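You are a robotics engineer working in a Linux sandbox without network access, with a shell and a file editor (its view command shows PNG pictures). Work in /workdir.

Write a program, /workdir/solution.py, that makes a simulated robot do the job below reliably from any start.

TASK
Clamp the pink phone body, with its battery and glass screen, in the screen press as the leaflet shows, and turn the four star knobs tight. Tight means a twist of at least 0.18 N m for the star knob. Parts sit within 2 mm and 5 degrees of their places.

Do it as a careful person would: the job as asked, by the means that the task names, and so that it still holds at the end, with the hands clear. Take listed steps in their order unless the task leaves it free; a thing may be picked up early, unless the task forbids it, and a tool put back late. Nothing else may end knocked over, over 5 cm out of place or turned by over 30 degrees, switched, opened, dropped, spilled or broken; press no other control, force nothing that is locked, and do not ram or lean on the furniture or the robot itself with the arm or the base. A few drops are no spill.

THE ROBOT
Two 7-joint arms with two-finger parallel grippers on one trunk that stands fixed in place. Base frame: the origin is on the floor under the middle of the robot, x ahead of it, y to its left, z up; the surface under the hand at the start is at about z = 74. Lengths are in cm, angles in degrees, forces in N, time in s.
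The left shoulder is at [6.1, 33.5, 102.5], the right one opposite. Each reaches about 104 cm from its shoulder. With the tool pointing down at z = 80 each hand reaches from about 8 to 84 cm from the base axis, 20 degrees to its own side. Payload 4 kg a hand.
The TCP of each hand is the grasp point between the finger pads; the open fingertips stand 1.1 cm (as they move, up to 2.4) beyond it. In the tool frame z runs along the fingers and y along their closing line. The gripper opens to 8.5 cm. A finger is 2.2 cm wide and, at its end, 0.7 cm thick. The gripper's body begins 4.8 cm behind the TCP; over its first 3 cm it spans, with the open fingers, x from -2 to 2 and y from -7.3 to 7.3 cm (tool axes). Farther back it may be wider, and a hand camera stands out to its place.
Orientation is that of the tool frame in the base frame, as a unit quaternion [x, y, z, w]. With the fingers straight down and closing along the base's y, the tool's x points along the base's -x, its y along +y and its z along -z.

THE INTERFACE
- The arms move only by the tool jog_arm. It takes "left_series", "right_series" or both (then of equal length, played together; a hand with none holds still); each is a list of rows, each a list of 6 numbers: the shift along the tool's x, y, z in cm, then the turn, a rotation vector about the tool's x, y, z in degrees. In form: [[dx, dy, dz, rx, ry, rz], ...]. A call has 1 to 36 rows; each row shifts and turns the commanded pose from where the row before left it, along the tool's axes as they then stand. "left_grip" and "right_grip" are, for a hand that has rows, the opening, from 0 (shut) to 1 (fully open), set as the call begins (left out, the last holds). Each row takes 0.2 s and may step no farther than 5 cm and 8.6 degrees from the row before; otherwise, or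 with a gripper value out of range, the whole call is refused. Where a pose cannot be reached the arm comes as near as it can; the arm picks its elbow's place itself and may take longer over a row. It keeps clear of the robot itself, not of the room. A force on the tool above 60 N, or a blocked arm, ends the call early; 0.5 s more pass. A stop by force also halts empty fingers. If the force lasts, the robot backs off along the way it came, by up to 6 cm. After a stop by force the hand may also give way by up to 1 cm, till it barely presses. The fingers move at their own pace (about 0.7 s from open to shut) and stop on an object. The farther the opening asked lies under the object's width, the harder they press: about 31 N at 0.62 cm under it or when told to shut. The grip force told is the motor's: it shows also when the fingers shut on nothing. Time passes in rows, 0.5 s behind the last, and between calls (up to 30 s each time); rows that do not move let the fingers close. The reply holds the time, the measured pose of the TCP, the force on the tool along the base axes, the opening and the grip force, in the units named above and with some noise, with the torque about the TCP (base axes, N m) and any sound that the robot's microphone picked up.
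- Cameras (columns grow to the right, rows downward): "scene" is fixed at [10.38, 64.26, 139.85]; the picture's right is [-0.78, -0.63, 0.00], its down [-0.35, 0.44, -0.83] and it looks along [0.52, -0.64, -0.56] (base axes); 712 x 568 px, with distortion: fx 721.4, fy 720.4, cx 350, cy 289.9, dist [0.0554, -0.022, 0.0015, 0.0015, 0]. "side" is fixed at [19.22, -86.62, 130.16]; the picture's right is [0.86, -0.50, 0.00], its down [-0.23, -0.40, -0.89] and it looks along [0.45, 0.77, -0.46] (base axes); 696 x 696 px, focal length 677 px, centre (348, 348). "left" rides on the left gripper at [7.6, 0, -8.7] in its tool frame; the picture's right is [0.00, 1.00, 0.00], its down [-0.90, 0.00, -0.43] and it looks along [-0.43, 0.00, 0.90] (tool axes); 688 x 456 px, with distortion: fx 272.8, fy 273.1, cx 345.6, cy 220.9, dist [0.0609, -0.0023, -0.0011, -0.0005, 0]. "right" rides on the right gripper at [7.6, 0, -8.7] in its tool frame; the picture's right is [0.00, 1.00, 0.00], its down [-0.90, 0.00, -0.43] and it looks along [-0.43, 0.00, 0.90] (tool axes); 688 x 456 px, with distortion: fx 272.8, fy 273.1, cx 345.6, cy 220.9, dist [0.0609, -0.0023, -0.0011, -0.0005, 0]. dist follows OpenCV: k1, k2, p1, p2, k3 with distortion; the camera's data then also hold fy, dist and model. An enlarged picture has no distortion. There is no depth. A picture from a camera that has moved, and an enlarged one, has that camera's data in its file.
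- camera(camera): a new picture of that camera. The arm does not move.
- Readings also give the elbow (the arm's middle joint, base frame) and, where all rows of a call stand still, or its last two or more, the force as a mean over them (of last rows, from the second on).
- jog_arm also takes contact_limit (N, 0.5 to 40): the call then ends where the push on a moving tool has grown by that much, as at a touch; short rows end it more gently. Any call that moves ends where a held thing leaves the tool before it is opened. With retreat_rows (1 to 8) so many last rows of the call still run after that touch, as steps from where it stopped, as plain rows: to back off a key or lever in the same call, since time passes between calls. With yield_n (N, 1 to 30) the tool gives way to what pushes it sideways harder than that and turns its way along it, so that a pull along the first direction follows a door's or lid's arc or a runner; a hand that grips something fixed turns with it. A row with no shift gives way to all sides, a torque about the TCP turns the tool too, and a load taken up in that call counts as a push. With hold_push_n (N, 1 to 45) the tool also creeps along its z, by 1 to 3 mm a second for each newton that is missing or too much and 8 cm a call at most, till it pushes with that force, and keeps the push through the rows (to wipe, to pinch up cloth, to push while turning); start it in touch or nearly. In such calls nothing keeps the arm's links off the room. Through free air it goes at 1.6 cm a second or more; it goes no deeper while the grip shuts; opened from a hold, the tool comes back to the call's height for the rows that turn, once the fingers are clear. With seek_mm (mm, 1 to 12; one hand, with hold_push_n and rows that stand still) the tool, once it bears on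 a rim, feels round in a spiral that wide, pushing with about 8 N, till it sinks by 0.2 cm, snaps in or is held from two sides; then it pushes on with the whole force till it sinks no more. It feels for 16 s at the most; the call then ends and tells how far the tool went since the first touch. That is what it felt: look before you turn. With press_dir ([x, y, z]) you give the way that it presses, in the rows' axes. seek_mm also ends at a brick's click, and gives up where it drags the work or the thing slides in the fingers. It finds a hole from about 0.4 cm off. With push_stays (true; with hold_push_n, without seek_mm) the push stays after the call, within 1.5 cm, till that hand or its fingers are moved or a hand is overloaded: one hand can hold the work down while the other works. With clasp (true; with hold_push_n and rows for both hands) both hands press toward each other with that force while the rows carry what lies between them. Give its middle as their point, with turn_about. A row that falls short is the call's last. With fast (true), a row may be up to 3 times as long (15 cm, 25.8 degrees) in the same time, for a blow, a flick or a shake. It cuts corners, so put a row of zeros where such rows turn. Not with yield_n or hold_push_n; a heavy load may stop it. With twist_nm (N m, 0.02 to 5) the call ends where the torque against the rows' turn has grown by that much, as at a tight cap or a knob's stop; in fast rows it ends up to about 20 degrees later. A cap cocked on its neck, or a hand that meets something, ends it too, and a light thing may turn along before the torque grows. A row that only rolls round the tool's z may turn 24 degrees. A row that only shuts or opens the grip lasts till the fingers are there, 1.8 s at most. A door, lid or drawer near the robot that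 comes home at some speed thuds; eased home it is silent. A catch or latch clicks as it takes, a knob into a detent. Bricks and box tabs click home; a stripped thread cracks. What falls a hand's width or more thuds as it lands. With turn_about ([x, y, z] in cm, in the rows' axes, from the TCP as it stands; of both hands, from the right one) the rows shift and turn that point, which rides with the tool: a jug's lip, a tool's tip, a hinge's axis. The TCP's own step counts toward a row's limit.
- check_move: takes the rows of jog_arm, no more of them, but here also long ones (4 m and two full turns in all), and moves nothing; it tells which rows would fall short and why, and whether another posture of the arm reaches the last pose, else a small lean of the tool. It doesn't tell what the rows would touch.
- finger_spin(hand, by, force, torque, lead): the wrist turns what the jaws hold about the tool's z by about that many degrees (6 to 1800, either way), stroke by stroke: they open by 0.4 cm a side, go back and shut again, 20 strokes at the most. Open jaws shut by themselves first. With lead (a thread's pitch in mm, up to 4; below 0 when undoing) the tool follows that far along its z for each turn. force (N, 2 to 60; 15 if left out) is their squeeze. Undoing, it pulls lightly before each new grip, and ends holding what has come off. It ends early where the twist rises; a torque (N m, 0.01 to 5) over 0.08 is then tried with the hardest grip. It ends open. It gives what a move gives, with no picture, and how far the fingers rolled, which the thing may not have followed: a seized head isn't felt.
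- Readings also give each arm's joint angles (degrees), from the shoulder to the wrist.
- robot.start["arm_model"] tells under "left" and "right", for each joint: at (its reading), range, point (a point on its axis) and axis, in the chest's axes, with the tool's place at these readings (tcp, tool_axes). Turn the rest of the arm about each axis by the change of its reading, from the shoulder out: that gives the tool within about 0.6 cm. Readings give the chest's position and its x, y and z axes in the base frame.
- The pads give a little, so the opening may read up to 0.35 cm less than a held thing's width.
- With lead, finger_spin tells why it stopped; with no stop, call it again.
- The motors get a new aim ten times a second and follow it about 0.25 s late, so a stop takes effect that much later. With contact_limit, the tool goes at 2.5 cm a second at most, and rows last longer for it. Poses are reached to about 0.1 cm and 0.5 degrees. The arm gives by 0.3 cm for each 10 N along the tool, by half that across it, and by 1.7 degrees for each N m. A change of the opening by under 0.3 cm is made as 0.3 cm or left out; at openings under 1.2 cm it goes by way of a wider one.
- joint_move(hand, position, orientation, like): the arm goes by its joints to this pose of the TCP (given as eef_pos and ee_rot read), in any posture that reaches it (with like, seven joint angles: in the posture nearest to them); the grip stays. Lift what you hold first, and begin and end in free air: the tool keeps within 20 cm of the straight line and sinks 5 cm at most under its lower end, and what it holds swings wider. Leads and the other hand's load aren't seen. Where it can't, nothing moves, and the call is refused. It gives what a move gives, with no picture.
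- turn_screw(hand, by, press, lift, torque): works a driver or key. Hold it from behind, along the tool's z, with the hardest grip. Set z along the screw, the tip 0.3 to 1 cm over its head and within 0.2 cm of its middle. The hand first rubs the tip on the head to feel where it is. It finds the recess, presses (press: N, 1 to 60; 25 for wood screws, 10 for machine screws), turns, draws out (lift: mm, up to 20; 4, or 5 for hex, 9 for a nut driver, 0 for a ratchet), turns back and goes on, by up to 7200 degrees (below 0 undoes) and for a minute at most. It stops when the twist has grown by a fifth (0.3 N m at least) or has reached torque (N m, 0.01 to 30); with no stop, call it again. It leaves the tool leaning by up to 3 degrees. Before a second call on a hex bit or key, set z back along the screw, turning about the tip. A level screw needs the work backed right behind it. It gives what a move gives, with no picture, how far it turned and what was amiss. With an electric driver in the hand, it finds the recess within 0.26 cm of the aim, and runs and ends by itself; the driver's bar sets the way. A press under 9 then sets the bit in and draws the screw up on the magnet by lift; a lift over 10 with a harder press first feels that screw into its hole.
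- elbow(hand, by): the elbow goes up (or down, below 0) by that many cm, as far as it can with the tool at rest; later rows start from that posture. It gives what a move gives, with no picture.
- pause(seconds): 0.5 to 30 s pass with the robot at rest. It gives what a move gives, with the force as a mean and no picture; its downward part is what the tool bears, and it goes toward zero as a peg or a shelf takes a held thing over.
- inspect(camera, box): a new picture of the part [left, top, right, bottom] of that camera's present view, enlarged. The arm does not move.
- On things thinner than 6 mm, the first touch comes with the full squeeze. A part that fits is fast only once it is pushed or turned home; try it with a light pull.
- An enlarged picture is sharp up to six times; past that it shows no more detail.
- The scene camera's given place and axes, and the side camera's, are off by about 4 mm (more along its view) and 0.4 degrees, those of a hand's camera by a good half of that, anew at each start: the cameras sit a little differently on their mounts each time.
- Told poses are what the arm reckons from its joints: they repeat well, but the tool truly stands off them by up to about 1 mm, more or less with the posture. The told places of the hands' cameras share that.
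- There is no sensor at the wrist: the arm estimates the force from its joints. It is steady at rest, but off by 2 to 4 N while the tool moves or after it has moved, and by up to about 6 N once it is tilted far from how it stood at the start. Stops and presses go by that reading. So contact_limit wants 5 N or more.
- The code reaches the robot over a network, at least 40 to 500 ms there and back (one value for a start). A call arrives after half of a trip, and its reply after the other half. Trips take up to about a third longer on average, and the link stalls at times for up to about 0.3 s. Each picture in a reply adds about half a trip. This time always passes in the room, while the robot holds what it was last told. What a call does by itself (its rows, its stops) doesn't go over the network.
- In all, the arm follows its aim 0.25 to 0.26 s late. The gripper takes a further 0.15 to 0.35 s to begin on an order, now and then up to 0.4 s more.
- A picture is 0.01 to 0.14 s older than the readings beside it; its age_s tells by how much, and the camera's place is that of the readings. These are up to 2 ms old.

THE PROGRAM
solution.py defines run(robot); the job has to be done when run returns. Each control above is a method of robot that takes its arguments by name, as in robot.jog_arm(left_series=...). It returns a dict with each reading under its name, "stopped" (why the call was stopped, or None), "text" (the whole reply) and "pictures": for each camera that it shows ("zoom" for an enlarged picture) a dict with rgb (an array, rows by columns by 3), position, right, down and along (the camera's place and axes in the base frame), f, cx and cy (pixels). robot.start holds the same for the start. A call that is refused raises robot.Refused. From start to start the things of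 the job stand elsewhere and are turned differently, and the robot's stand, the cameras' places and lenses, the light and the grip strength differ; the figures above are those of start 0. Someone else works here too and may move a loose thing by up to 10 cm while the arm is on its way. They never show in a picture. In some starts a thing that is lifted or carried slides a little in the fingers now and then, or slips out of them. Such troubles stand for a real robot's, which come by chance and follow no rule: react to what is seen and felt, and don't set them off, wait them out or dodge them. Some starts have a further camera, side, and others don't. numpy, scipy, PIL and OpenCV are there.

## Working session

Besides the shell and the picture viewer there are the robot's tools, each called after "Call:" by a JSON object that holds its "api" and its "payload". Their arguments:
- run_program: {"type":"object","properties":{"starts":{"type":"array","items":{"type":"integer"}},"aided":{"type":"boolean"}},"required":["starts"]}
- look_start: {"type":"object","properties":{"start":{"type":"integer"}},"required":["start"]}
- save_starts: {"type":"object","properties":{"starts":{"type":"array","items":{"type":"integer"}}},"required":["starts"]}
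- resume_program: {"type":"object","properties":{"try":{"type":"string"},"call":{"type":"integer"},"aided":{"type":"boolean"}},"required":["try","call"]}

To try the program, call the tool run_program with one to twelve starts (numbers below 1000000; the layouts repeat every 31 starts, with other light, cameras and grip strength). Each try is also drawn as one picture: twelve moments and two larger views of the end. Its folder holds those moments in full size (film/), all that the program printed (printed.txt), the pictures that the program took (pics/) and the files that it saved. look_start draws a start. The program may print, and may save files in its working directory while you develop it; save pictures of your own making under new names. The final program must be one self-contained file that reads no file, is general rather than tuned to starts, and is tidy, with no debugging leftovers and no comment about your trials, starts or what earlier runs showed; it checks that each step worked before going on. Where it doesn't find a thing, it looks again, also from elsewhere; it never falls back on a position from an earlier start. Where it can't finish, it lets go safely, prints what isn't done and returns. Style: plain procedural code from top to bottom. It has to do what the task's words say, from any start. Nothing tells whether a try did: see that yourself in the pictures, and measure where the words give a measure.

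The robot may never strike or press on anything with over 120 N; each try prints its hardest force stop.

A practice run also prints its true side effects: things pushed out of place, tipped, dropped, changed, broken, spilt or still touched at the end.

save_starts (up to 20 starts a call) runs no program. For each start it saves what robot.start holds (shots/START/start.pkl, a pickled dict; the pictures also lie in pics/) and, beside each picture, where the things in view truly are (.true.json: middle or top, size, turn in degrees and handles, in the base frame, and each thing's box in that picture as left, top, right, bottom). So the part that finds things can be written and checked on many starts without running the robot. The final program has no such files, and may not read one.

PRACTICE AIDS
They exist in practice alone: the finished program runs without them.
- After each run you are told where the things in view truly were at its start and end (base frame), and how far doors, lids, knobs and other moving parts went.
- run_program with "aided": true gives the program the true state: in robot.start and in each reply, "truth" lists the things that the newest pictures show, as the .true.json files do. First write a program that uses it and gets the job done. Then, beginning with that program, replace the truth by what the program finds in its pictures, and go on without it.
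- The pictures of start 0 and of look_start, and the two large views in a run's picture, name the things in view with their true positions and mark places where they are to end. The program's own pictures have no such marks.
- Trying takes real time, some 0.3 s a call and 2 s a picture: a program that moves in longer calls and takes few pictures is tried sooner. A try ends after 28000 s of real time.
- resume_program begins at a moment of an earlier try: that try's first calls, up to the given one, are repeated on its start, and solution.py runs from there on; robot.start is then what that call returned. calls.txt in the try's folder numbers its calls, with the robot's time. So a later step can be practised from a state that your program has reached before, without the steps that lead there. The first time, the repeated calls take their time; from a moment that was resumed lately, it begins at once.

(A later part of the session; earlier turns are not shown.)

Call:
{"api": "run_program", "payload": {"starts": [69,70,71,72,73,75,76,77,78,80,81,82]}}

```text
start 69: the program ran to its end; ended at 1868 s after 1025 calls; force stops 0; side effects: none; picture: runs/034_start69/film.png
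truly, at the start (base frame, cm): corner guide middle [49.4, 6.7, 75.2], turned 17.0 degrees; corner guide middle [79.7, -23.4, 75.2], turned -118.0 degrees; corner guide middle [41.0, -2.6, 75.2], turned 8.0 degrees; corner guide middle [36.4, -10.3, 75.2], turned -135.0 degrees; pink phone body middle [49.8, 36.0, 75.3], turned 29.0 degrees; slim battery middle [54.3, 28.1, 75.2], turned 29.0 degrees; glass screen middle [69.3, 35.7, 75.1], turned 3.0 degrees; foam pad middle [69.9, 26.7, 75.3], turned 3.0 degrees; pressure plate middle [58.9, -7.5, 74.5], turned 162.0 degrees; cross bar middle [69.5, -15.6, 74.5], turned 85.0 degrees; cross bar middle [72.8, 4.5, 74.5], turned -2.0 degrees; star knob middle [43.4, 8.6, 75.0], turned 154.0 degrees; star knob middle [73.2, -9.2, 75.0], turned -84.0 degrees; star knob middle [61.9, -24.0, 75.0], turned -78.0 degrees; star knob middle [53.0, -19.1, 75.0], turned -125.0 degrees; purple cell middle [52.4, -36.5, 77.6], turned -90.0 degrees
truly, at the end (base frame, cm): corner guide middle [57.9, 4.0, 76.6], turned -180.0 degrees; corner guide middle [63.2, 16.0, 76.6], turned 0.0 degrees; corner guide middle [57.8, 16.0, 76.6], turned 90.0 degrees; corner guide middle [63.2, 4.0, 76.6], turned -90.0 degrees; pink phone body middle [60.6, 9.9, 75.9], turned -90.0 degrees; slim battery middle [60.6, 11.0, 76.1], turned -90.0 degrees; glass screen middle [60.5, 10.1, 76.4], turned -90.0 degrees; foam pad middle [60.4, 10.0, 76.9], turned -90.0 degrees; pressure plate middle [60.5, 10.0, 77.7], turned 90.0 degrees; cross bar middle [60.5, 6.4, 78.7], turned 89.0 degrees; cross bar middle [60.5, 13.6, 78.7], turned 90.0 degrees; star knob middle [65.3, 6.4, 80.2], turned -17.0 degrees; star knob middle [55.7, 13.6, 80.2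], turned 169.0 degrees; star knob middle [55.7, 6.4, 80.2], turned 169.0 degrees; star knob middle [65.3, 13.6, 80.2], turned -130.0 degrees; purple cell middle [52.4, -44.5, 77.6], turned -90.0 degrees
Done: the phone is clamped and the four star knobs are tight.
01 74.66] 89 0.0; [179 306s] ASIDE guide [40.59 16.02 74.21] 16 0.0; [285 491s] SLIPPED battery [54.25 28.06 79.35]; [287 494s] UNSEATED battery; [360 619s] SLIPPED glass [64.02 20.12 82.89]; [362 623s] UNSEATED glass; [384 665s] ASIDE glass [44.6  20.02 73.97] 0 0.0; [401 693s] SLIPPED glass [50.31 16.4  84.89]; [403 697s] UNSEATED glass; [426 747s] ASIDE glass [40.59 20.02 74.03] 0 0.0; [602 1028s] SLIPPED knob [59.66 -5.38 81.82]; [604 1031s] UNSEATED knob; [936 1761s] ROUND [41. 43. 42. 38.] [0.1  0.16 0.23 0.17]; [1024 1864s] ROUND [19. 16. 15. 22.] [0.46 0.39 0.43 0.36]; [1025 1867s] END cpu 145 real 2644

start 70: the program ran to its end; ended at 1331 s after 891 calls; force stops 0; side effects: none; picture: runs/034_start70/film.png
truly, at the start (base frame, cm): corner guide middle [48.6, -2.2, 75.2], turned 162.0 degrees; corner guide middle [53.2, -40.6, 75.2], turned -118.0 degrees; corner guide middle [81.0, -36.5, 75.2], turned -17.0 degrees; corner guide middle [73.3, -44.7, 75.2], turned 115.0 degrees; pink phone body middle [49.0, 25.2, 75.3], turned 8.0 degrees; slim battery middle [50.2, 16.3, 75.2], turned 8.0 degrees; glass screen middle [68.5, 25.8, 75.1], turned -25.0 degrees; foam pad middle [64.7, 17.6, 75.3], turned -25.0 degrees; pressure plate middle [54.5, -29.4, 74.5], turned 124.0 degrees; cross bar middle [70.5, 0.2, 74.5], turned 2.0 degrees; cross bar middle [68.8, -23.7, 74.5], turned -103.0 degrees; star knob middle [74.3, -13.4, 75.0], turned 20.0 degrees;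 star knob middle [38.5, -18.8, 75.0], turned 5.0 degrees; star knob middle [44.3, -9.3, 75.0], turned -135.0 degrees; star knob middle [65.2, -29.7, 75.0], turned -132.0 degrees; parts rest middle [49.6, 20.8, 74.5], turned -82.0 degrees
truly, at the end (base frame, cm): corner guide middle [57.9, -11.0, 76.6], turned 180.0 degrees; corner guide middle [63.2, -11.0, 76.6], turned -90.0 degrees; corner guide middle [57.8, 1.0, 76.6], turned 89.0 degrees; corner guide middle [63.2, 0.9, 76.6], turned 0.0 degrees; pink phone body middle [60.6, -5.1, 75.9], turned -90.0 degrees; slim battery middle [60.6, -3.9, 76.1], turned -90.0 degrees; glass screen middle [60.5, -5.1, 76.4], turned -90.0 degrees; foam pad middle [60.5, -5.0, 76.9], turned -90.0 degrees; pressure plate middle [60.6, -5.0, 77.7], turned -90.0 degrees; cross bar middle [60.6, -1.4, 78.7], turned 90.0 degrees; cross bar middle [60.5, -8.6, 78.7], turned -91.0 degrees; star knob middle [65.3, -8.6, 80.2], turned -140.0 degrees; star knob middle [55.7, -1.4, 80.2], turned -76.0 degrees; star knob middle [65.3, -1.4, 80.2], turned 108.0 degrees; star knob middle [55.7, -8.6, 80.2], turned 106.0 degrees; purple cell middle [52.4, -51.5, 77.6], turned -90.0 degrees
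Done: the phone is clamped and the four star knobs are tight.
[706 1135s] ROUND [37. 38. 36. 33.] [0.06 0.11 0.18 0.08]; [798 1229s] ROUND [11. 10. 15. 17.] [0.18 0.31 0.35 0.28]; [890 1327s] ROUND [2. 3. 1. 2.] [0.24 0.29 0.28 0.43]; [891 1331s] END cpu 57 real 2205

start 71: the program ran to its end; ended at 2596 s after 1664 calls; force stops 0; side effects: none; picture: runs/034_start71/film.png
truly, at the start (base frame, cm): corner guide middle [48.1, 19.2, 75.2], turned -133.0 degrees; corner guide middle [56.9, -4.0, 75.2], turned 83.0 degrees; corner guide middle [44.4, -5.2, 75.2], turned -137.0 degrees; corner guide middle [72.8, 5.1, 75.2], turned 152.0 degrees; pink phone body middle [49.8, 40.6, 75.3], turned 17.0 degrees; slim battery middle [52.4, 31.9, 75.2], turned 17.0 degrees; glass screen middle [69.9, 37.5, 75.1], turned -21.0 degrees; foam pad middle [66.7, 29.1, 75.3], turned -21.0 degrees; pressure plate middle [54.0, -16.0, 74.5], turned 18.0 degrees; cross bar middle [42.0, 4.8, 74.5], turned 45.0 degrees; cross bar middle [66.8, -8.2, 74.5], turned 86.0 degrees; star knob middle [57.5, -25.7, 75.0], turned 117.0 degrees; star knob middle [66.2, -29.6, 75.0], turned 170.0 degrees; star knob middle [67.7, -21.5, 75.0], turned -105.0 degrees; star knob middle [75.4, -21.1, 75.0], turned -89.0 degrees; parts rest middle [51.1, 36.3, 74.5], turned -73.0 degrees
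truly, at the end (base frame, cm): corner guide middle [57.8, 4.2, 76.6], turned -179.0 degrees; corner guide middle [57.6, 16.2, 76.6], turned 90.0 degrees; corner guide middle [63.1, 4.3, 76.6], turned -89.0 degrees; corner guide middle [63.0, 16.3, 76.6], turned 1.0 degrees; pink phone body middle [60.3, 10.3, 75.9], turned -89.0 degrees; slim battery middle [60.3, 11.5, 76.1], turned -89.0 degrees; glass screen middle [60.4, 10.2, 76.4], turned -89.0 degrees; foam pad middle [60.4, 10.3, 76.9], turned -89.0 degrees; pressure plate middle [60.4, 10.3, 77.7], turned 90.0 degrees; cross bar middle [60.3, 13.8, 78.7], turned 91.0 degrees; cross bar middle [60.4, 6.6, 78.7], turned 90.0 degrees; star knob middle [65.2, 6.7, 80.2], turned -6.0 degrees; star knob middle [65.1, 13.9, 80.2], turned -6.0 degrees; star knob middle [55.5, 13.8, 80.2], turned -178.0 degrees; star knob middle [55.6, 6.6, 80.2], turned 179.0 degrees; purple cell middle [52.4, -44.5, 77.6], turned -90.0 degrees
Not finished: a twist of 0.18 N m was not felt on every star knob. Still to do: tightening the star knobs.
; [774 1278s] PRESS MOVED [-0.01 -0.45 -0.01  0.14  0.07  0.41]; [801 1358s] PRESS MOVED [-0.4   0.21  0.01 -0.01  0.08  0.24]; [1019 1830s] ROUND [33. 35. 32. 34.] [0.15 0.19 0.2  0.15]; [1111 1933s] ROUND [ 9.  4. 10.  7.] [0.23 0.13 0.21 0.23]; [1203 2035s] ROUND [3. 1. 2. 1.] [0.27 0.18 0.26 0.19]; [1295 2141s] ROUND [1. 1. 1. 1.] [0.31 0.1  0.19 0.23]; [1387 2254s] ROUND [1. 0. 1. 1.] [0.3  0.17 0.21 0.26]; [1479 2368s] ROUND [1. 1. 1. 1.] [0.3  0.17 0.18 0.25]; [1571 2475s] ROUND [1. 0. 1. 1.] [0.21 0.12 0.26 0.24]; [1663 2592s] ROUND [1. 1. 1. 1.] [0.18 0.19 0.26 0.22]; [1664 2596s] END cpu 210 real 4271

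start 72: the program ran to its end; ended at 2094 s after 1143 calls; force stops 0; side effects: none; picture: runs/034_start72/film.png
truly, at the start (base frame, cm): corner guide middle [82.4, 10.4, 75.2], turned -92.0 degrees; corner guide middle [82.7, -7.4, 75.2], turned -152.0 degrees; corner guide middle [83.8, -39.2, 75.2], turned 110.0 degrees; corner guide middle [49.7, -32.3, 75.2], turned -164.0 degrees; pink phone body middle [51.7, 13.8, 75.3], turned 20.0 degrees; slim battery middle [54.8, 5.3, 75.2], turned 20.0 degrees; glass screen middle [72.8, 21.8, 75.1], turned -8.0 degrees; foam pad middle [71.5, 12.9, 75.3], turned -8.0 degrees; pressure plate middle [56.5, -13.4, 74.5], turned 111.0 degrees; cross bar middle [76.4, -19.5, 74.5], turned 89.0 degrees; cross bar middle [63.7, -30.5, 74.5], turned -84.0 degrees; star knob middle [66.8, -35.5, 75.0], turned -116.0 degrees; star knob middle [49.0, -26.3, 75.0], turned -116.0 degrees; star knob middle [75.1, -31.0, 75.0], turned 105.0 degrees; star knob middle [74.6, -38.4, 75.0], turned 99.0 degrees; parts rest middle [53.3, 9.5, 74.5], turned -70.0 degrees
truly, at the end (base frame, cm): corner guide middle [67.8, 1.0, 76.6], turned 90.0 degrees; corner guide middle [73.1, -10.9, 76.6], turned -90.0 degrees; corner guide middle [73.1, 1.0, 76.6], turned 0.0 degrees; corner guide middle [67.7, -11.0, 76.6], turned 180.0 degrees; pink phone body middle [70.4, -5.0, 75.9], turned -90.0 degrees; slim battery middle [70.4, -3.7, 76.1], turned -90.0 degrees; glass screen middle [70.4, -5.0, 76.4], turned -90.0 degrees; foam pad middle [70.4, -5.0, 76.9], turned -90.0 degrees; pressure plate middle [70.4, -4.9, 77.7], turned 90.0 degrees; cross bar middle [70.5, -1.4, 78.7], turned 90.0 degrees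; cross bar middle [70.4, -8.6, 78.7], turned -91.0 degrees; star knob middle [75.2, -8.6, 80.2], turned 14.0 degrees; star knob middle [75.2, -1.4, 80.2], turned 22.0 degrees; star knob middle [65.6, -1.4, 80.2], turned -18.0 degrees; star knob middle [65.6, -8.6, 80.2], turned -23.0 degrees; yellow lead middle [50.8, 44.0, 74.2]
Done: the phone is clamped and the four star knobs are tight.
[378 584s] SLIPPED bar [ 76.22 -19.52  79.33]; [380 588s] UNSEATED bar; [498 801s] AGAIN knob; [866 1682s] ROUND [41. 37. 45. 37.] [0.12 0.05 0.11 0.19]; [958 1817s] ROUND [13. 14. 24. 14.] [0.3  0.23 0.26 0.29]; [1050 1956s] ROUND [1. 3. 1. 3.] [0.17 0.23 0.28 0.28]; [1142 2090s] ROUND [1. 1. 1. 2.] [0.27 0.27 0.25 0.34]; [1143 2094s] END cpu 79 real 3417

start 73: the program ran to its end; ended at 1848 s after 1004 calls; force stops 0; side effects: none; picture: runs/034_start73/film.png
truly, at the start (base frame, cm): corner guide middle [49.1, 11.0, 75.2], turned -141.0 degrees; corner guide middle [77.2, -4.7, 75.2], turned -116.0 degrees; corner guide middle [76.3, -15.5, 75.2], turned -71.0 degrees; corner guide middle [53.3, -0.1, 75.2], turned 12.0 degrees; pink phone body middle [55.5, 36.0, 75.3], turned 10.0 degrees; slim battery middle [57.0, 27.1, 75.2], turned 10.0 degrees; glass screen middle [71.5, 30.7, 75.1], turned 21.0 degrees; foam pad middle [74.7, 22.3, 75.3], turned 21.0 degrees; pressure plate middle [40.9, -23.5, 74.5], turned 14.0 degrees; cross bar middle [55.0, 9.5, 74.5], turned 176.0 degrees; cross bar middle [62.6, -19.7, 74.5], turned -52.0 degrees; star knob middle [76.8, 6.0, 75.0], turned -109.0 degrees; star knob middle [40.1, 0.7, 75.0], turned -5.0 degrees; star knob middle [45.4, -7.1, 75.0], turned -59.0 degrees; star knob middle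 [75.6, -20.3, 75.0], turned 79.0 degrees; parts rest middle [56.3, 31.5, 74.5], turned -80.0 degrees
truly, at the end (base frame, cm): corner guide middle [62.8, -1.0, 76.6], turned 180.0 degrees; corner guide middle [68.2, 10.9, 76.6], turned 0.0 degrees; corner guide middle [68.2, -1.0, 76.6], turned -90.0 degrees; corner guide middle [62.8, 10.9, 76.6], turned 90.0 degrees; pink phone body middle [65.5, 5.0, 75.9], turned -90.0 degrees; slim battery middle [65.5, 6.1, 76.1], turned -90.0 degrees; glass screen middle [65.5, 5.0, 76.4], turned -90.0 degrees; foam pad middle [65.4, 5.0, 76.9], turned -90.0 degrees; pressure plate middle [65.5, 5.0, 77.7], turned -90.0 degrees; cross bar middle [65.5, 8.6, 78.7], turned -90.0 degrees; cross bar middle [65.5, 1.3, 78.7], turned -90.0 degrees; star knob middle [70.3, 1.4, 80.2], turned 27.0 degrees; star knob middle [70.3, 8.6, 80.2], turned -136.0 degrees; star knob middle [60.7, 1.4, 80.2], turned 156.0 degrees; star knob middle [60.7, 8.6, 80.2], turned -19.0 degrees; purple cell middle [57.4, -45.5, 77.6], turned -90.0 degrees
Done: the phone is clamped and the four star knobs are tight.
[124 204s] SLIPPED guide [68.3 -1.  82.7]; [128 208s] UNSEATED guide; [150 254s] ASIDE guide [49.52  6.96 74.72] 34 0.3; [323 554s] RETRY glass [0. 0.]; [446 748s] AGAIN knob; [827 1620s] ROUND [44. 42. 44. 39.] [0.13 0.16 0.17 0.16]; [915 1732s] ROUND [16. 20. 35. 22.] [0.4  0.4  0.33 0.38]; [1003 1844s] ROUND [3. 3. 2. 4.] [0.34 0.42 0.36 0.32]; [1004 1848s] END cpu 94 real 2681

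start 75: the program ran to its end; ended at 1383 s after 916 calls; force stops 0; side effects: none; picture: runs/034_start75/film.png
truly, at the start (base frame, cm): corner guide middle [73.4, 10.1, 75.2], turned 12.0 degrees; corner guide middle [46.6, 3.9, 75.2], turned -134.0 degrees; corner guide middle [56.2, -13.0, 75.2], turned 71.0 degrees; corner guide middle [46.7, -22.8, 75.2], turned -124.0 degrees; pink phone body middle [47.0, 23.6, 75.3], turned 6.0 degrees; slim battery middle [47.9, 14.7, 75.2], turned 6.0 degrees; glass screen middle [71.5, 30.2, 75.1], turned 0.0 degrees; foam pad middle [71.5, 21.2, 75.3], turned 0.0 degrees; pressure plate middle [64.4, -30.2, 74.5], turned 85.0 degrees; cross bar middle [67.9, -13.8, 74.5], turned -83.0 degrees; cross bar middle [75.6, -28.2, 74.5], turned 81.0 degrees; star knob middle [37.2, -16.5, 75.0], turned 159.0 degrees; star knob middle [89.6, -26.2, 75.0], turned -162.0 degrees; star knob middle [58.8, -20.2, 75.0], turned 28.0 degrees; star knob middle [71.2, -4.7, 75.0], turned 26.0 degrees; parts rest middle [47.4, 19.1, 74.5], turned -84.0 degrees
truly, at the end (base frame, cm): corner guide middle [63.2, 6.0, 76.6], turned 0.0 degrees; corner guide middle [57.9, -6.0, 76.6], turned -180.0 degrees; corner guide middle [57.9, 6.0, 76.6], turned 90.0 degrees; corner guide middle [63.2, -6.0, 76.6], turned -90.0 degrees; pink phone body middle [60.6, -0.1, 75.9], turned -90.0 degrees; slim battery middle [60.6, 1.1, 76.1], turned -90.0 degrees; glass screen middle [60.5, -0.1, 76.4], turned -90.0 degrees; foam pad middle [60.5, 0.0, 76.9], turned -90.0 degrees; pressure plate middle [60.5, 0.1, 77.7], turned 90.0 degrees; cross bar middle [60.6, -3.6, 78.7], turned -91.0 degrees; cross bar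 middle [60.6, 3.7, 78.7], turned 90.0 degrees; star knob middle [65.3, 3.6, 80.2], turned 35.0 degrees; star knob middle [55.7, 3.6, 80.2], turned 160.0 degrees; star knob middle [55.7, -3.6, 80.2], turned -85.0 degrees; star knob middle [65.3, -3.6, 80.2], turned -91.0 degrees; purple cell middle [52.4, -46.5, 77.6], turned -90.0 degrees
Done: the phone is clamped and the four star knobs are tight.
[84 111s] RETRY guide [0. 0.]; [731 1195s] ROUND [41. 40. 42. 39.] [0.16 0.19 0.13 0.2 ]; [823 1286s] ROUND [22. 21. 19. 22.] [0.37 0.35 0.38 0.45]; [915 1379s] ROUND [4. 4. 4. 4.] [0.35 0.44 0.37 0.28]; [916 1383s] END cpu 61 real 2181

start 76: the program ran to its end; ended at 1300 s after 813 calls; force stops 0; side effects: none; picture: runs/034_start76/film.png
truly, at the start (base frame, cm): corner guide middle [48.1, -27.9, 75.2], turned -50.0 degrees; corner guide middle [73.0, -15.7, 75.2], turned -89.0 degrees; corner guide middle [72.6, 18.7, 75.2], turned -75.0 degrees; corner guide middle [83.2, -20.6, 75.2], turned -167.0 degrees; pink phone body middle [43.7, 34.6, 75.3], turned 34.0 degrees; slim battery middle [48.7, 27.1, 75.2], turned 34.0 degrees; glass screen middle [69.1, 41.8, 75.1], turned 1.0 degrees; foam pad middle [69.3, 32.8, 75.3], turned 1.0 degrees; pressure plate middle [50.3, -17.1, 74.5], turned -87.0 degrees; cross bar middle [71.4, -25.9, 74.5], turned -113.0 degrees; cross bar middle [59.2, -3.4, 74.5], turned -83.0 degrees; star knob middle [63.6, -8.7, 75.0], turned 156.0 degrees; star knob middle [35.0, -3.6, 75.0], turned -16.0 degrees; star knob middle [72.4, -3.9, 75.0], turned -50.0 degrees; star knob middle [72.5, 13.0, 75.0], turned 163.0 degrees; purple cell middle [52.4, -36.5, 77.6], turned -90.0 degrees
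truly, at the end (base frame, cm): corner guide middle [57.9, 4.1, 76.6], turned 180.0 degrees; corner guide middle [63.2, 4.0, 76.6], turned -90.0 degrees; corner guide middle [63.2, 15.9, 76.6], turned 0.0 degrees; corner guide middle [57.9, 15.9, 76.6], turned 90.0 degrees; pink phone body middle [60.6, 10.0, 75.9], turned -90.0 degrees; slim battery middle [60.6, 11.1, 76.1], turned -90.0 degrees; glass screen middle [60.5, 9.9, 76.4], turned -90.0 degrees; foam pad middle [60.5, 10.0, 76.9], turned -90.0 degrees; pressure plate middle [60.5, 10.0, 77.7], turned -90.0 degrees; cross bar middle [60.5, 13.6, 78.7], turned -90.0 degrees; cross bar middle [60.6, 6.4, 78.7], turned -90.0 degrees; star knob middle [55.7, 6.4, 80.2], turned 40.0 degrees; star knob middle [65.3, 13.6, 80.2], turned -135.0 degrees; star knob middle [55.7, 13.6, 80.2], turned 150.0 degrees; star knob middle [65.3, 6.4, 80.2], turned -23.0 degrees; purple cell middle [52.4, -44.5, 77.6], turned -90.0 degrees
Done: the phone is clamped and the four star knobs are tight.
[724 1211s] ROUND [43. 42. 43. 44.] [0.17 0.08 0.19 0.26]; [812 1297s] ROUND [21. 25. 23. 28.] [0.51 0.44 0.49 0.47]; [813 1300s] END cpu 54 real 1906

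start 77: the program ran to its end; ended at 1615 s after 1026 calls; force stops 0; side effects: none; picture: runs/034_start77/film.png
truly, at the start (base frame, cm): corner guide middle [41.3, 11.4, 75.2], turned -45.0 degrees; corner guide middle [52.7, -4.2, 75.2], turned -160.0 degrees; corner guide middle [72.6, -21.6, 75.2], turned 127.0 degrees; corner guide middle [70.4, 9.0, 75.2], turned -177.0 degrees; pink phone body middle [47.5, 37.6, 75.3], turned -9.0 degrees; slim battery middle [46.1, 28.7, 75.2], turned -9.0 degrees; glass screen middle [69.7, 38.6, 75.1], turned -21.0 degrees; foam pad middle [66.5, 30.2, 75.3], turned -21.0 degrees; pressure plate middle [54.3, -26.4, 74.5], turned -165.0 degrees; cross bar middle [64.4, -5.9, 74.5], turned -56.0 degrees; cross bar middle [83.5, -22.9, 74.5], turned 147.0 degrees; star knob middle [45.4, -8.8, 75.0], turned -126.0 degrees; star knob middle [59.1, -14.7, 75.0], turned 120.0 degrees; star knob middle [65.1, -13.7, 75.0], turned 104.0 degrees; star knob middle [73.0, -14.5, 75.0], turned 141.0 degrees; parts rest middle [46.8, 33.2, 74.5], turned -99.0 degrees
truly, at the end (base frame, cm): corner guide middle [63.2, 4.1, 76.6], turned -90.0 degrees; corner guide middle [57.8, 4.1, 76.6], turned 180.0 degrees; corner guide middle [63.2, 16.0, 76.6], turned 0.0 degrees; corner guide middle [57.9, 16.1, 76.6], turned 89.0 degrees; pink phone body middle [60.6, 10.0, 75.9], turned -90.0 degrees; slim battery middle [60.6, 11.2, 76.1], turned -90.0 degrees; glass screen middle [60.5, 10.0, 76.4], turned -90.0 degrees; foam pad middle [60.4, 10.1, 76.9], turned -90.0 degrees; pressure plate middle [60.5, 10.1, 77.7], turned -90.0 degrees; cross bar middle [60.5, 6.5, 78.7], turned -90.0 degrees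; cross bar middle [60.5, 13.7, 78.7], turned 90.0 degrees; star knob middle [65.3, 6.4, 80.2], turned 72.0 degrees; star knob middle [55.8, 13.7, 80.2], turned -40.0 degrees; star knob middle [55.7, 6.5, 80.2], turned -46.0 degrees; star knob middle [65.4, 13.6, 80.2], turned -109.0 degrees; purple cell middle [52.4, -44.5, 77.6], turned -90.0 degrees
Done: the phone is clamped and the four star knobs are tight.
[75 110s] MISSED guide; [76 112s] AGAIN guide; [464 711s] AGAIN knob; [744 1315s] ROUND [45. 45. 46. 45.] [-0.03  0.01  0.03  0.  ]; [833 1409s] ROUND [45. 45. 45. 45.] [ 0.01 -0.01  0.01  0.06]; [937 1518s] ROUND [63.  1.  1.  1.] [0.17 0.34 0.31 0.31]; [1025 1611s] ROUND [-0.  1.  1.  1.] [0.25 0.36 0.31 0.32]; [1026 1615s] END cpu 85 real 2437

start 78: the program ran to its end; ended at 1552 s after 988 calls; force stops 0; side effects: none; picture: runs/034_start78/film.png
truly, at the start (base frame, cm): corner guide middle [48.4, 6.1, 75.2], turned 29.0 degrees; corner guide middle [84.1, -35.9, 75.2], turned -172.0 degrees; corner guide middle [56.1, -17.7, 75.2], turned -81.0 degrees; corner guide middle [80.3, 2.3, 75.2], turned 63.0 degrees; pink phone body middle [59.2, 20.6, 75.3], turned -4.0 degrees; slim battery middle [58.5, 11.7, 75.2], turned -4.0 degrees; glass screen middle [75.4, 24.9, 75.1], turned 2.0 degrees; foam pad middle [75.7, 15.9, 75.3], turned 2.0 degrees; pressure plate middle [60.6, -27.7, 74.5], turned -146.0 degrees; cross bar middle [41.6, -9.5, 74.5], turned 89.0 degrees; cross bar middle [45.6, -25.2, 74.5], turned 34.0 degrees; star knob middle [77.4, -24.0, 75.0], turned 2.0 degrees; star knob middle [76.1, -19.0, 75.0], turned 84.0 degrees; star knob middle [79.4, -10.3, 75.0], turned -145.0 degrees; star knob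 middle [69.5, -42.3, 75.0], turned 58.0 degrees; parts rest middle [58.8, 16.1, 74.5], turned -94.0 degrees
truly, at the end (base frame, cm): corner guide middle [62.8, 1.0, 76.6], turned 90.0 degrees; corner guide middle [62.8, -11.0, 76.6], turned -180.0 degrees; corner guide middle [68.1, -11.0, 76.6], turned -90.0 degrees; corner guide middle [68.1, 1.0, 76.6], turned 0.0 degrees; pink phone body middle [65.5, -5.0, 75.9], turned -90.0 degrees; slim battery middle [65.5, -3.9, 76.1], turned -90.0 degrees; glass screen middle [65.4, -5.1, 76.4], turned -90.0 degrees; foam pad middle [65.4, -5.0, 76.9], turned -90.0 degrees; pressure plate middle [65.5, -4.9, 77.7], turned -90.0 degrees; cross bar middle [65.5, -8.6, 78.7], turned 90.0 degrees; cross bar middle [65.5, -1.4, 78.7], turned 90.0 degrees; star knob middle [60.6, -1.4, 80.2], turned -135.0 degrees; star knob middle [70.2, -8.6, 80.2], turned -84.0 degrees; star knob middle [70.2, -1.4, 80.2], turned 29.0 degrees; star knob middle [60.6, -8.6, 80.2], turned -20.0 degrees; yellow lead middle [45.8, 44.0, 74.2]
Done: the phone is clamped and the four star knobs are tight.
[377 501s] SLIPPED bar [51.14 -9.15 83.13]; [379 504s] UNSEATED bar; [401 538s] ASIDE bar [49.48 -3.01 73.99] 0 0.0; [803 1337s] ROUND [45. 38. 35. 37.] [0.01 0.14 0.2  0.2 ]; [895 1435s] ROUND [32. 14. 17. 15.] [0.33 0.31 0.35 0.29]; [987 1548s] ROUND [2. 3. 2. 2.] [0.26 0.28 0.25 0.22]; [988 1552s] END cpu 65 real 2541

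start 80: the program ran to its end; ended at 1545 s after 921 calls; force stops 0; side effects: none; picture: runs/034_start80/film.png
truly, at the start (base frame, cm): corner guide middle [72.6, -20.7, 75.2], turned -141.0 degrees; corner guide middle [46.1, -1.1, 75.2], turned -136.0 degrees; corner guide middle [81.6, -33.6, 75.2], turned 41.0 degrees; corner guide middle [67.4, -43.2, 75.2], turned -163.0 degrees; pink phone body middle [43.4, 15.9, 75.3], turned 33.0 degrees; slim battery middle [48.4, 8.4, 75.2], turned 33.0 degrees; glass screen middle [68.5, 22.9, 75.1], turned -4.0 degrees; foam pad middle [67.9, 13.9, 75.3], turned -4.0 degrees; pressure plate middle [43.1, -34.6, 74.5], turned 16.0 degrees; cross bar middle [67.5, -32.4, 74.5], turned -14.0 degrees; cross bar middle [45.1, -11.9, 74.5], turned 112.0 degrees; star knob middle [75.5, -29.7, 75.0], turned 164.0 degrees; star knob middle [54.9, -36.0, 75.0], turned -136.0 degrees; star knob middle [71.5, -1.4, 75.0], turned -27.0 degrees; star knob middle [64.8, -22.5, 75.0], turned 117.0 degrees; purple cell middle [52.4, -51.5, 77.6], turned -90.0 degrees
truly, at the end (base frame, cm): corner guide middle [63.2, -11.0, 76.6], turned -90.0 degrees; corner guide middle [57.8, -11.0, 76.6], turned 180.0 degrees; corner guide middle [57.8, 1.0, 76.6], turned 90.0 degrees; corner guide middle [63.2, 1.0, 76.6], turned 0.0 degrees; pink phone body middle [60.6, -5.0, 75.9], turned -90.0 degrees; slim battery middle [60.7, -3.9, 76.1], turned -90.0 degrees; glass screen middle [60.5, -5.0, 76.4], turned -90.0 degrees; foam pad middle [60.6, -4.9, 76.9], turned -90.0 degrees; pressure plate middle [60.5, -5.0, 77.7], turned 90.0 degrees; cross bar middle [60.6, -1.4, 78.7], turned -90.0 degrees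; cross bar middle [60.6, -8.6, 78.7], turned 90.0 degrees; star knob middle [65.3, -8.6, 80.2], turned 32.0 degrees; star knob middle [65.3, -1.4, 80.2], turned 98.0 degrees; star knob middle [55.7, -1.4, 80.2], turned -143.0 degrees; star knob middle [55.7, -8.6, 80.2], turned -22.0 degrees; purple cell middle [52.4, -51.5, 77.6], turned -90.0 degrees
Done: the phone is clamped and the four star knobs are tight.
[229 345s] AGAIN glass; [430 667s] MISSED knob; [431 668s] AGAIN knob; [736 1329s] ROUND [37. 37. 37. 40.] [0.09 0.1  0.13 0.06]; [828 1436s] ROUND [20. 18. 21. 17.] [0.28 0.33 0.44 0.29]; [920 1541s] ROUND [2. 3. 2. 3.] [0.32 0.35 0.27 0.29]; [921 1545s] END cpu 84 real 2354

start 81: the program ran to its end; ended at 1639 s after 893 calls; force stops 0; side effects: none; picture: runs/034_start81/film.png
truly, at the start (base frame, cm): corner guide middle [78.8, -36.7, 75.2], turned 163.0 degrees; corner guide middle [51.7, -45.3, 75.2], turned 118.0 degrees; corner guide middle [59.1, -19.6, 75.2], turned 94.0 degrees; corner guide middle [74.3, -12.2, 75.2], turned 32.0 degrees; pink phone body middle [42.3, 8.0, 75.3], turned 30.0 degrees; slim battery middle [46.8, 0.2, 75.2], turned 30.0 degrees; glass screen middle [63.4, 26.4, 75.1], turned -10.0 degrees; foam pad middle [61.8, 17.5, 75.3], turned -10.0 degrees; pressure plate middle [61.7, -33.7, 74.5], turned -5.0 degrees; cross bar middle [47.4, -31.4, 74.5], turned -155.0 degrees; cross bar middle [44.7, -15.1, 74.5], turned 99.0 degrees; star knob middle [73.2, -26.3, 75.0], turned 164.0 degrees; star knob middle [66.8, -41.5, 75.0], turned -74.0 degrees; star knob middle [61.2, -25.5, 75.0], turned 72.0 degrees; star knob middle [67.6, -18.6, 75.0], turned 104.0 degrees; purple cell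 middle [56.6, -51.5, 77.6], turned -90.0 degrees
truly, at the end (base frame, cm): corner guide middle [63.2, -11.0, 76.6], turned -90.0 degrees; corner guide middle [57.8, -11.0, 76.6], turned -180.0 degrees; corner guide middle [57.8, 1.0, 76.6], turned 90.0 degrees; corner guide middle [63.2, 1.0, 76.6], turned 0.0 degrees; pink phone body middle [60.5, -5.0, 75.9], turned -90.0 degrees; slim battery middle [60.6, -3.9, 76.1], turned -90.0 degrees; glass screen middle [60.5, -5.0, 76.4], turned -90.0 degrees; foam pad middle [60.5, -5.0, 76.9], turned -90.0 degrees; pressure plate middle [60.5, -4.9, 77.7], turned 90.0 degrees; cross bar middle [60.5, -1.4, 78.7], turned -90.0 degrees; cross bar middle [60.5, -8.7, 78.7], turned 90.0 degrees; star knob middle [55.7, -8.6, 80.2], turned 34.0 degrees; star knob middle [65.3, -8.6, 80.2], turned 151.0 degrees; star knob middle [55.7, -1.4, 80.2], turned -18.0 degrees; star knob middle [65.3, -1.4, 80.2], turned -23.0 degrees; purple cell middle [52.4, -51.5, 77.6], turned -90.0 degrees
Done: the phone is clamped and the four star knobs are tight.
[146 242s] MISSED guide; [147 243s] AGAIN guide; [716 1405s] ROUND [35. 36. 38. 36.] [0.12 0.11 0.12 0.18]; [804 1522s] ROUND [19. 19. 22. 20.] [0.29 0.33 0.27 0.36]; [892 1634s] ROUND [3. 2. 2. 3.] [0.33 0.3  0.29 0.31]; [893 1639s] END cpu 68 real 2402

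start 82: the program ran to its end; ended at 1693 s after 948 calls; force stops 0; side effects: none; picture: runs/034_start82/film.png
truly, at the start (base frame, cm): corner guide middle [49.6, 7.7, 75.2], turned 95.0 degrees; corner guide middle [50.4, -1.8, 75.2], turned 63.0 degrees; corner guide middle [66.1, -25.9, 75.2], turned 23.0 degrees; corner guide middle [71.9, -13.2, 75.2], turned -94.0 degrees; pink phone body middle [48.6, 40.5, 75.3], turned 29.0 degrees; slim battery middle [52.9, 32.6, 75.2], turned 29.0 degrees; glass screen middle [68.7, 39.8, 75.1], turned -9.0 degrees; foam pad middle [67.2, 30.9, 75.3], turned -9.0 degrees; pressure plate middle [41.9, -11.8, 74.5], turned 114.0 degrees; cross bar middle [54.7, -18.7, 74.5], turned -158.0 degrees; cross bar middle [70.6, -7.0, 74.5], turned -112.0 degrees; star knob middle [66.5, -15.1, 75.0], turned -139.0 degrees; star knob middle [83.6, -26.0, 75.0], turned 45.0 degrees; star knob middle [73.1, -26.2, 75.0], turned -36.0 degrees; star knob middle [74.0, 8.2, 75.0], turned -39.0 degrees; purple cell middle [52.4, -36.5, 77.6], turned -90.0 degrees
truly, at the end (base frame, cm): corner guide middle [57.8, 4.0, 76.6], turned 180.0 degrees; corner guide middle [57.8, 16.0, 76.6], turned 89.0 degrees; corner guide middle [63.1, 16.0, 76.6], turned 0.0 degrees; corner guide middle [63.2, 4.1, 76.6], turned -90.0 degrees; pink phone body middle [60.5, 9.9, 75.9], turned -90.0 degrees; slim battery middle [60.6, 11.1, 76.1], turned -90.0 degrees; glass screen middle [60.5, 10.0, 76.4], turned -90.0 degrees; foam pad middle [60.5, 10.0, 76.9], turned -90.0 degrees; pressure plate middle [60.5, 10.0, 77.7], turned 90.0 degrees; cross bar middle [60.5, 13.6, 78.7], turned -90.0 degrees; cross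 bar middle [60.5, 6.4, 78.7], turned -90.0 degrees; star knob middle [55.7, 6.4, 80.2], turned 111.0 degrees; star knob middle [65.3, 13.6, 80.2], turned -67.0 degrees; star knob middle [65.3, 6.4, 80.2], turned -136.0 degrees; star knob middle [55.7, 13.6, 80.2], turned 165.0 degrees; purple cell middle [52.4, -44.5, 77.6], turned -90.0 degrees
Done: the phone is clamped and the four star knobs are tight.
[37 54s] NOPRESS; [769 1469s] ROUND [38. 45. 36. 38.] [0.14 0.15 0.16 0.09]; [857 1578s] ROUND [18. 13. 22. 21.] [0.35 0.35 0.28 0.31]; [947 1689s] ROUND [3. 2. 2. 2.] [0.32 0.31 0.33 0.33]; [948 1693s] END cpu 65 real 2483
```

```bash
cd /workdir; dev/lg 034_start71 1111 1300 | grep -E "twists|pulled|squeeze|knob " | cut -c1-140; for r in runs/03[34]*/; do echo -n "$(basename $r) sq: "; grep squeeze $r/log.txt | tail -4 | awk '{printf "%s/%s ", $4,$5}'; echo -n " max: "; grep gripped $r/log.txt | awk '{print $5}' | sort -n | tail -3 | tr '\n' ' ';  grep ROUND $r/log.txt | tail -1 | cut -d']' -f3; done; grep -h "ROUND\|squeeze" runs/021_start18/log.txt | tail -12
```

```text
[1118] knob [0.17 0.18 -0.17 -0.07 0.09 0.06] 0.85
[1126] twists [0.36 0.32 0.26 0.45 0.42] [0.31 0.11 0.19 0.53 0.38]
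[1126] squeeze 21.2 2.8
[1132] twists [0.07 0.17 0.12 0.04 0.16] [0 0.04 -0.04 0.07 0.03]
[1133] knob [0.2 0.2 -0.18 -0.09 0.11 -2.9] 0.84
[1133] pulled up [-3.6 4.8] 2.96 0.27
[1141] knob [0.29 0.09 -0.12 -0.1 0.14 2.48] 0.89
[1149] twists [0.3 0.35 0.2 0.23 0.24] [0.27 0.27 0.29 0.38 0.05]
[1149] squeeze 18.5 2.72
[1155] twists [0.16 0.16 0.15 0.06 0.08] [0.05 0.05 0.03 0.06 -0.04]
[1156] knob [0.28 0.11 -0.13 -0.1 0.14 1.89] 0.88
[1156] pulled up [3.6 -4.8] 0.59 0.18
[1164] knob [0.21 0.16 -0.28 -0.02 0.14 59.77] 0.89
[1172] twists [0.28 0.38 0.42 0.36 0.29] [0.11 0.26 0.35 0.3 0.2]
[1172] squeeze 20.5 2.8
[1178] twists [0.12 0.12 0.14 0.06 0.02] [-0.08 0.02 -0.02 -0.04 0.01]
[1179] knob [0.2 0.15 -0.27 -0.03 0.17 57.93] 0.9
[1179] pulled up [3.6 4.8] 1.84 0.26
[1187] knob [0.21 0.2 -0.03 -0.08 0.12 6.07] 0.89
[1195] twists [0.34 0.23 0.46 0.39 0.27] [0.3 0.18 0.25 0.23 0.18]
[1195] squeeze 19.1 2.76
[1201] twists [0.22 0.18 0.16 0.19 0.15] [-0.01 -0.09 0.09 0.05 0.03]
[1202] knob [0.2 0.18 -0.04 -0.09 0.12 5.32] 0.89
[1202] pulled up [-3.6 -4.8] 0.75 0.19
[1210] knob [0.21 0.18 -0.17 -0.07 0.09 -3.09] 0.84
[1218] twists [0.38 0.5 0.33 0.41 0.4] [0.26 0.28 0.07 0.32 0.46]
[1218] squeeze 20.2 2.8
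[1224] twists [0.02 0.11 0.11 0.08 0.02] [-0.01 0.02 0.03 -0.1 0.01]
[1225] knob [0.19 0.2 -0.2 -0.03 0.11 55.81] 0.84
[1225] pulled up [-3.6 4.8] 1.1 0.31
[1233] knob [0.28 0.08 -0.12 -0.1 0.14 1.73] 0.86
[1241] twists [0.27 0.22 0.36 0.21 0.21] [-0.02 0.04 0.15 0.29 0.]
[1241] squeeze 19.2 2.76
[1247] twists [0.09 0.05 0.28 0.12 0.12] [-0.09 0.06 0.04 -0.07 0.12]
[1248] knob [0.28 0.07 -0.13 -0.08 0.15 1.04] 0.87
[1248] pulled up [3.6 -4.8] 0.69 0.1
[1256] knob [0.19 0.17 -0.27 -0.03 0.14 57.94] 0.9
[1264] twists [0.35 0.32 0.19 0.38 0.28] [0.14 0.19 0.19 0.22 0.27]
[1264] squeeze 19.9 2.8
[1270] twists [0.11 0.05 0.12 -0.04 0.12] [0.03 0.04 0 -0.01 0.18]
[1271] knob [0.23 0.16 -0.27 -0.03 0.17 57.18] 0.89
[1271] pulled up [3.6 4.8] 0.76 0.19
[1279] knob [0.22 0.19 -0.06 -0.08 0.11 5.16] 0.88
[1287] twists [0.39 0.18 0.49 0.4 0.14] [0.26 0.17 0.43 0.32 0.22]
[1287] squeeze 19.7 2.76
[1293] twists [0.07 0.16 0.11 -0.02 0.2] [0.12 0 -0.02 0.1 -0.]
[1294] knob [0.21 0.2 -0.04 -0.07 0.1 4.36] 0.88
[1294] pulled up [-3.6 -4.8] 0.8 0.23
033_start25 sq: 40.9/2.77 41.3/2.77 40.7/2.77 35.9/2.81  max: 43.6 43.7 44.1  [0.38 0.61 0.51 0.43
033_start53 sq: 34.2/2.8 31.4/2.72 31.8/2.72 30.9/2.72  max: 33.3 33.5 33.6  [0.45 0.38 0.43 0.35
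033_start54 sq: 28.9/2.72 28.8/2.72 29.4/2.72 37.3/2.82  max: 39.5 39.8 39.9  [0.37 0.39 0.34 0.37
033_start55 sq: 25.6/2.75 25.4/2.81 25.1/2.75 24.4/2.75  max: 42.8 43.3 43.3  [0.41 0.37 0.39 0.38
033_start57 sq: 22.5/2.75 22.8/2.82 23.0/2.75 21.4/2.72  max: 22.7 22.7 23.1  [0.37 0.23 0.29 0.28
033_start62 sq: 26.4/2.75 26.0/2.79 26.0/2.75 25.5/2.75  max: 26.4 26.4 26.9  [0.45 0.48 0.39 0.43
033_start63 sq: 22.5/2.75 23.0/2.81 21.8/2.72 23.1/2.75  max: 22.6 22.8 22.9  [0.28 0.3  0.23 0.3 
033_start64 sq: 35.2/2.75 34.9/2.73 35.9/2.75 35.3/2.75  max: 37.5 37.5 37.6  [0.33 0.45 0.34 0.36
033_start65 sq: 26.7/2.71 28.3/2.76 27.1/2.71 28.1/2.76  max: 28.6 28.6 28.6  [0.34 0.33 0.35 0.36
033_start66 sq: 28.8/2.72 28.5/2.72 29.6/2.81 28.8/2.72  max: 30.4 30.5 30.7  [0.35 0.33 0.41 0.47
033_start67 sq: 25.7/2.77 26.5/2.81 25.7/2.77 25.4/2.77  max: 26.5 26.6 26.9  [0.31 0.33 0.36 0.31
033_start68 sq: 40.4/2.81 38.3/2.76 38.3/2.76 40.9/2.76  max: 40.6 40.6 40.7  [0.41 0.48 0.5  0.47
034_start69 sq: 26.3/2.77 27.0/2.81 24.7/2.77 26.4/2.77  max: 44.3 44.4 44.4  [0.46 0.39 0.43 0.36
034_start70 sq: 20.9/2.81 21.8/2.81 22.0/2.81 21.0/2.76  max: 21.7 21.9 21.9  [0.24 0.29 0.28 0.43
034_start71 sq: 20.0/2.76 19.2/2.76 20.9/2.8 19.5/2.8  max: 20.5 20.6 20.8  [0.18 0.19 0.26 0.22
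034_start72 sq: 19.6/2.73 21.6/2.79 21.2/2.75 21.1/2.79  max: 21.3 21.6 22.0  [0.27 0.27 0.25 0.34
034_start73 sq: 23.6/2.72 24.6/2.72 24.0/2.72 24.0/2.72  max: 39.7 44.1 44.2  [0.34 0.42 0.36 0.32
034_start75 sq: 28.1/2.68 28.1/2.72 29.1/2.72 28.9/2.72  max: 30.5 30.6 30.6  [0.35 0.44 0.37 0.28
034_start76 sq: 41.7/2.73 41.6/2.73 41.8/2.73 36.7/2.8  max: 44.3 44.4 44.5  [0.51 0.44 0.49 0.47
034_start77 sq: 26.2/2.76 27.6/2.76 26.2/2.73 28.0/2.76  max: 27.4 27.4 27.7  [0.25 0.36 0.31 0.32
034_start78 sq: 20.5/2.81 21.0/2.81 21.3/2.81 21.1/2.81  max: 20.2 20.2 20.7  [0.26 0.28 0.25 0.22
034_start80 sq: 26.5/2.75 27.1/2.75 26.2/2.75 24.4/2.73  max: 26.6 26.6 27.0  [0.32 0.35 0.27 0.29
034_start81 sq: 27.4/2.75 26.3/2.75 27.0/2.75 27.7/2.75  max: 27.4 27.5 27.6  [0.33 0.3  0.29 0.31
034_start82 sq: 27.2/2.76 26.6/2.81 25.6/2.76 24.7/2.71  max: 26.6 26.9 27.2  [0.32 0.31 0.33 0.33
[758 1284s] ROUND [37. 37. 36. 44.] [0.15 0.23 0.12 0.16]
[846 1380s] ROUND [ 6. 15.  5. 14.] [0.15 0.32 0.14 0.32]
[938 1482s] ROUND [ 8.  5. 10.  0.] [0.25 0.37 0.24 0.04]
[1028 1579s] ROUND [4. 1. 4. 0.] [0.29 0.36 0.31 0.04]
[1118 1676s] ROUND [1. 1. 1. 0.] [0.38 0.3  0.37 0.06]
[1208 1772s] ROUND [ 1.  1.  1. -0.] [0.31 0.33 0.35 0.03]
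[1298 1869s] ROUND [1. 1. 1. 0.] [ 0.35  0.23  0.28 -0.  ]
[1388 1965s] ROUND [1. 1. 1. 1.] [0.28 0.35 0.28 0.07]
```

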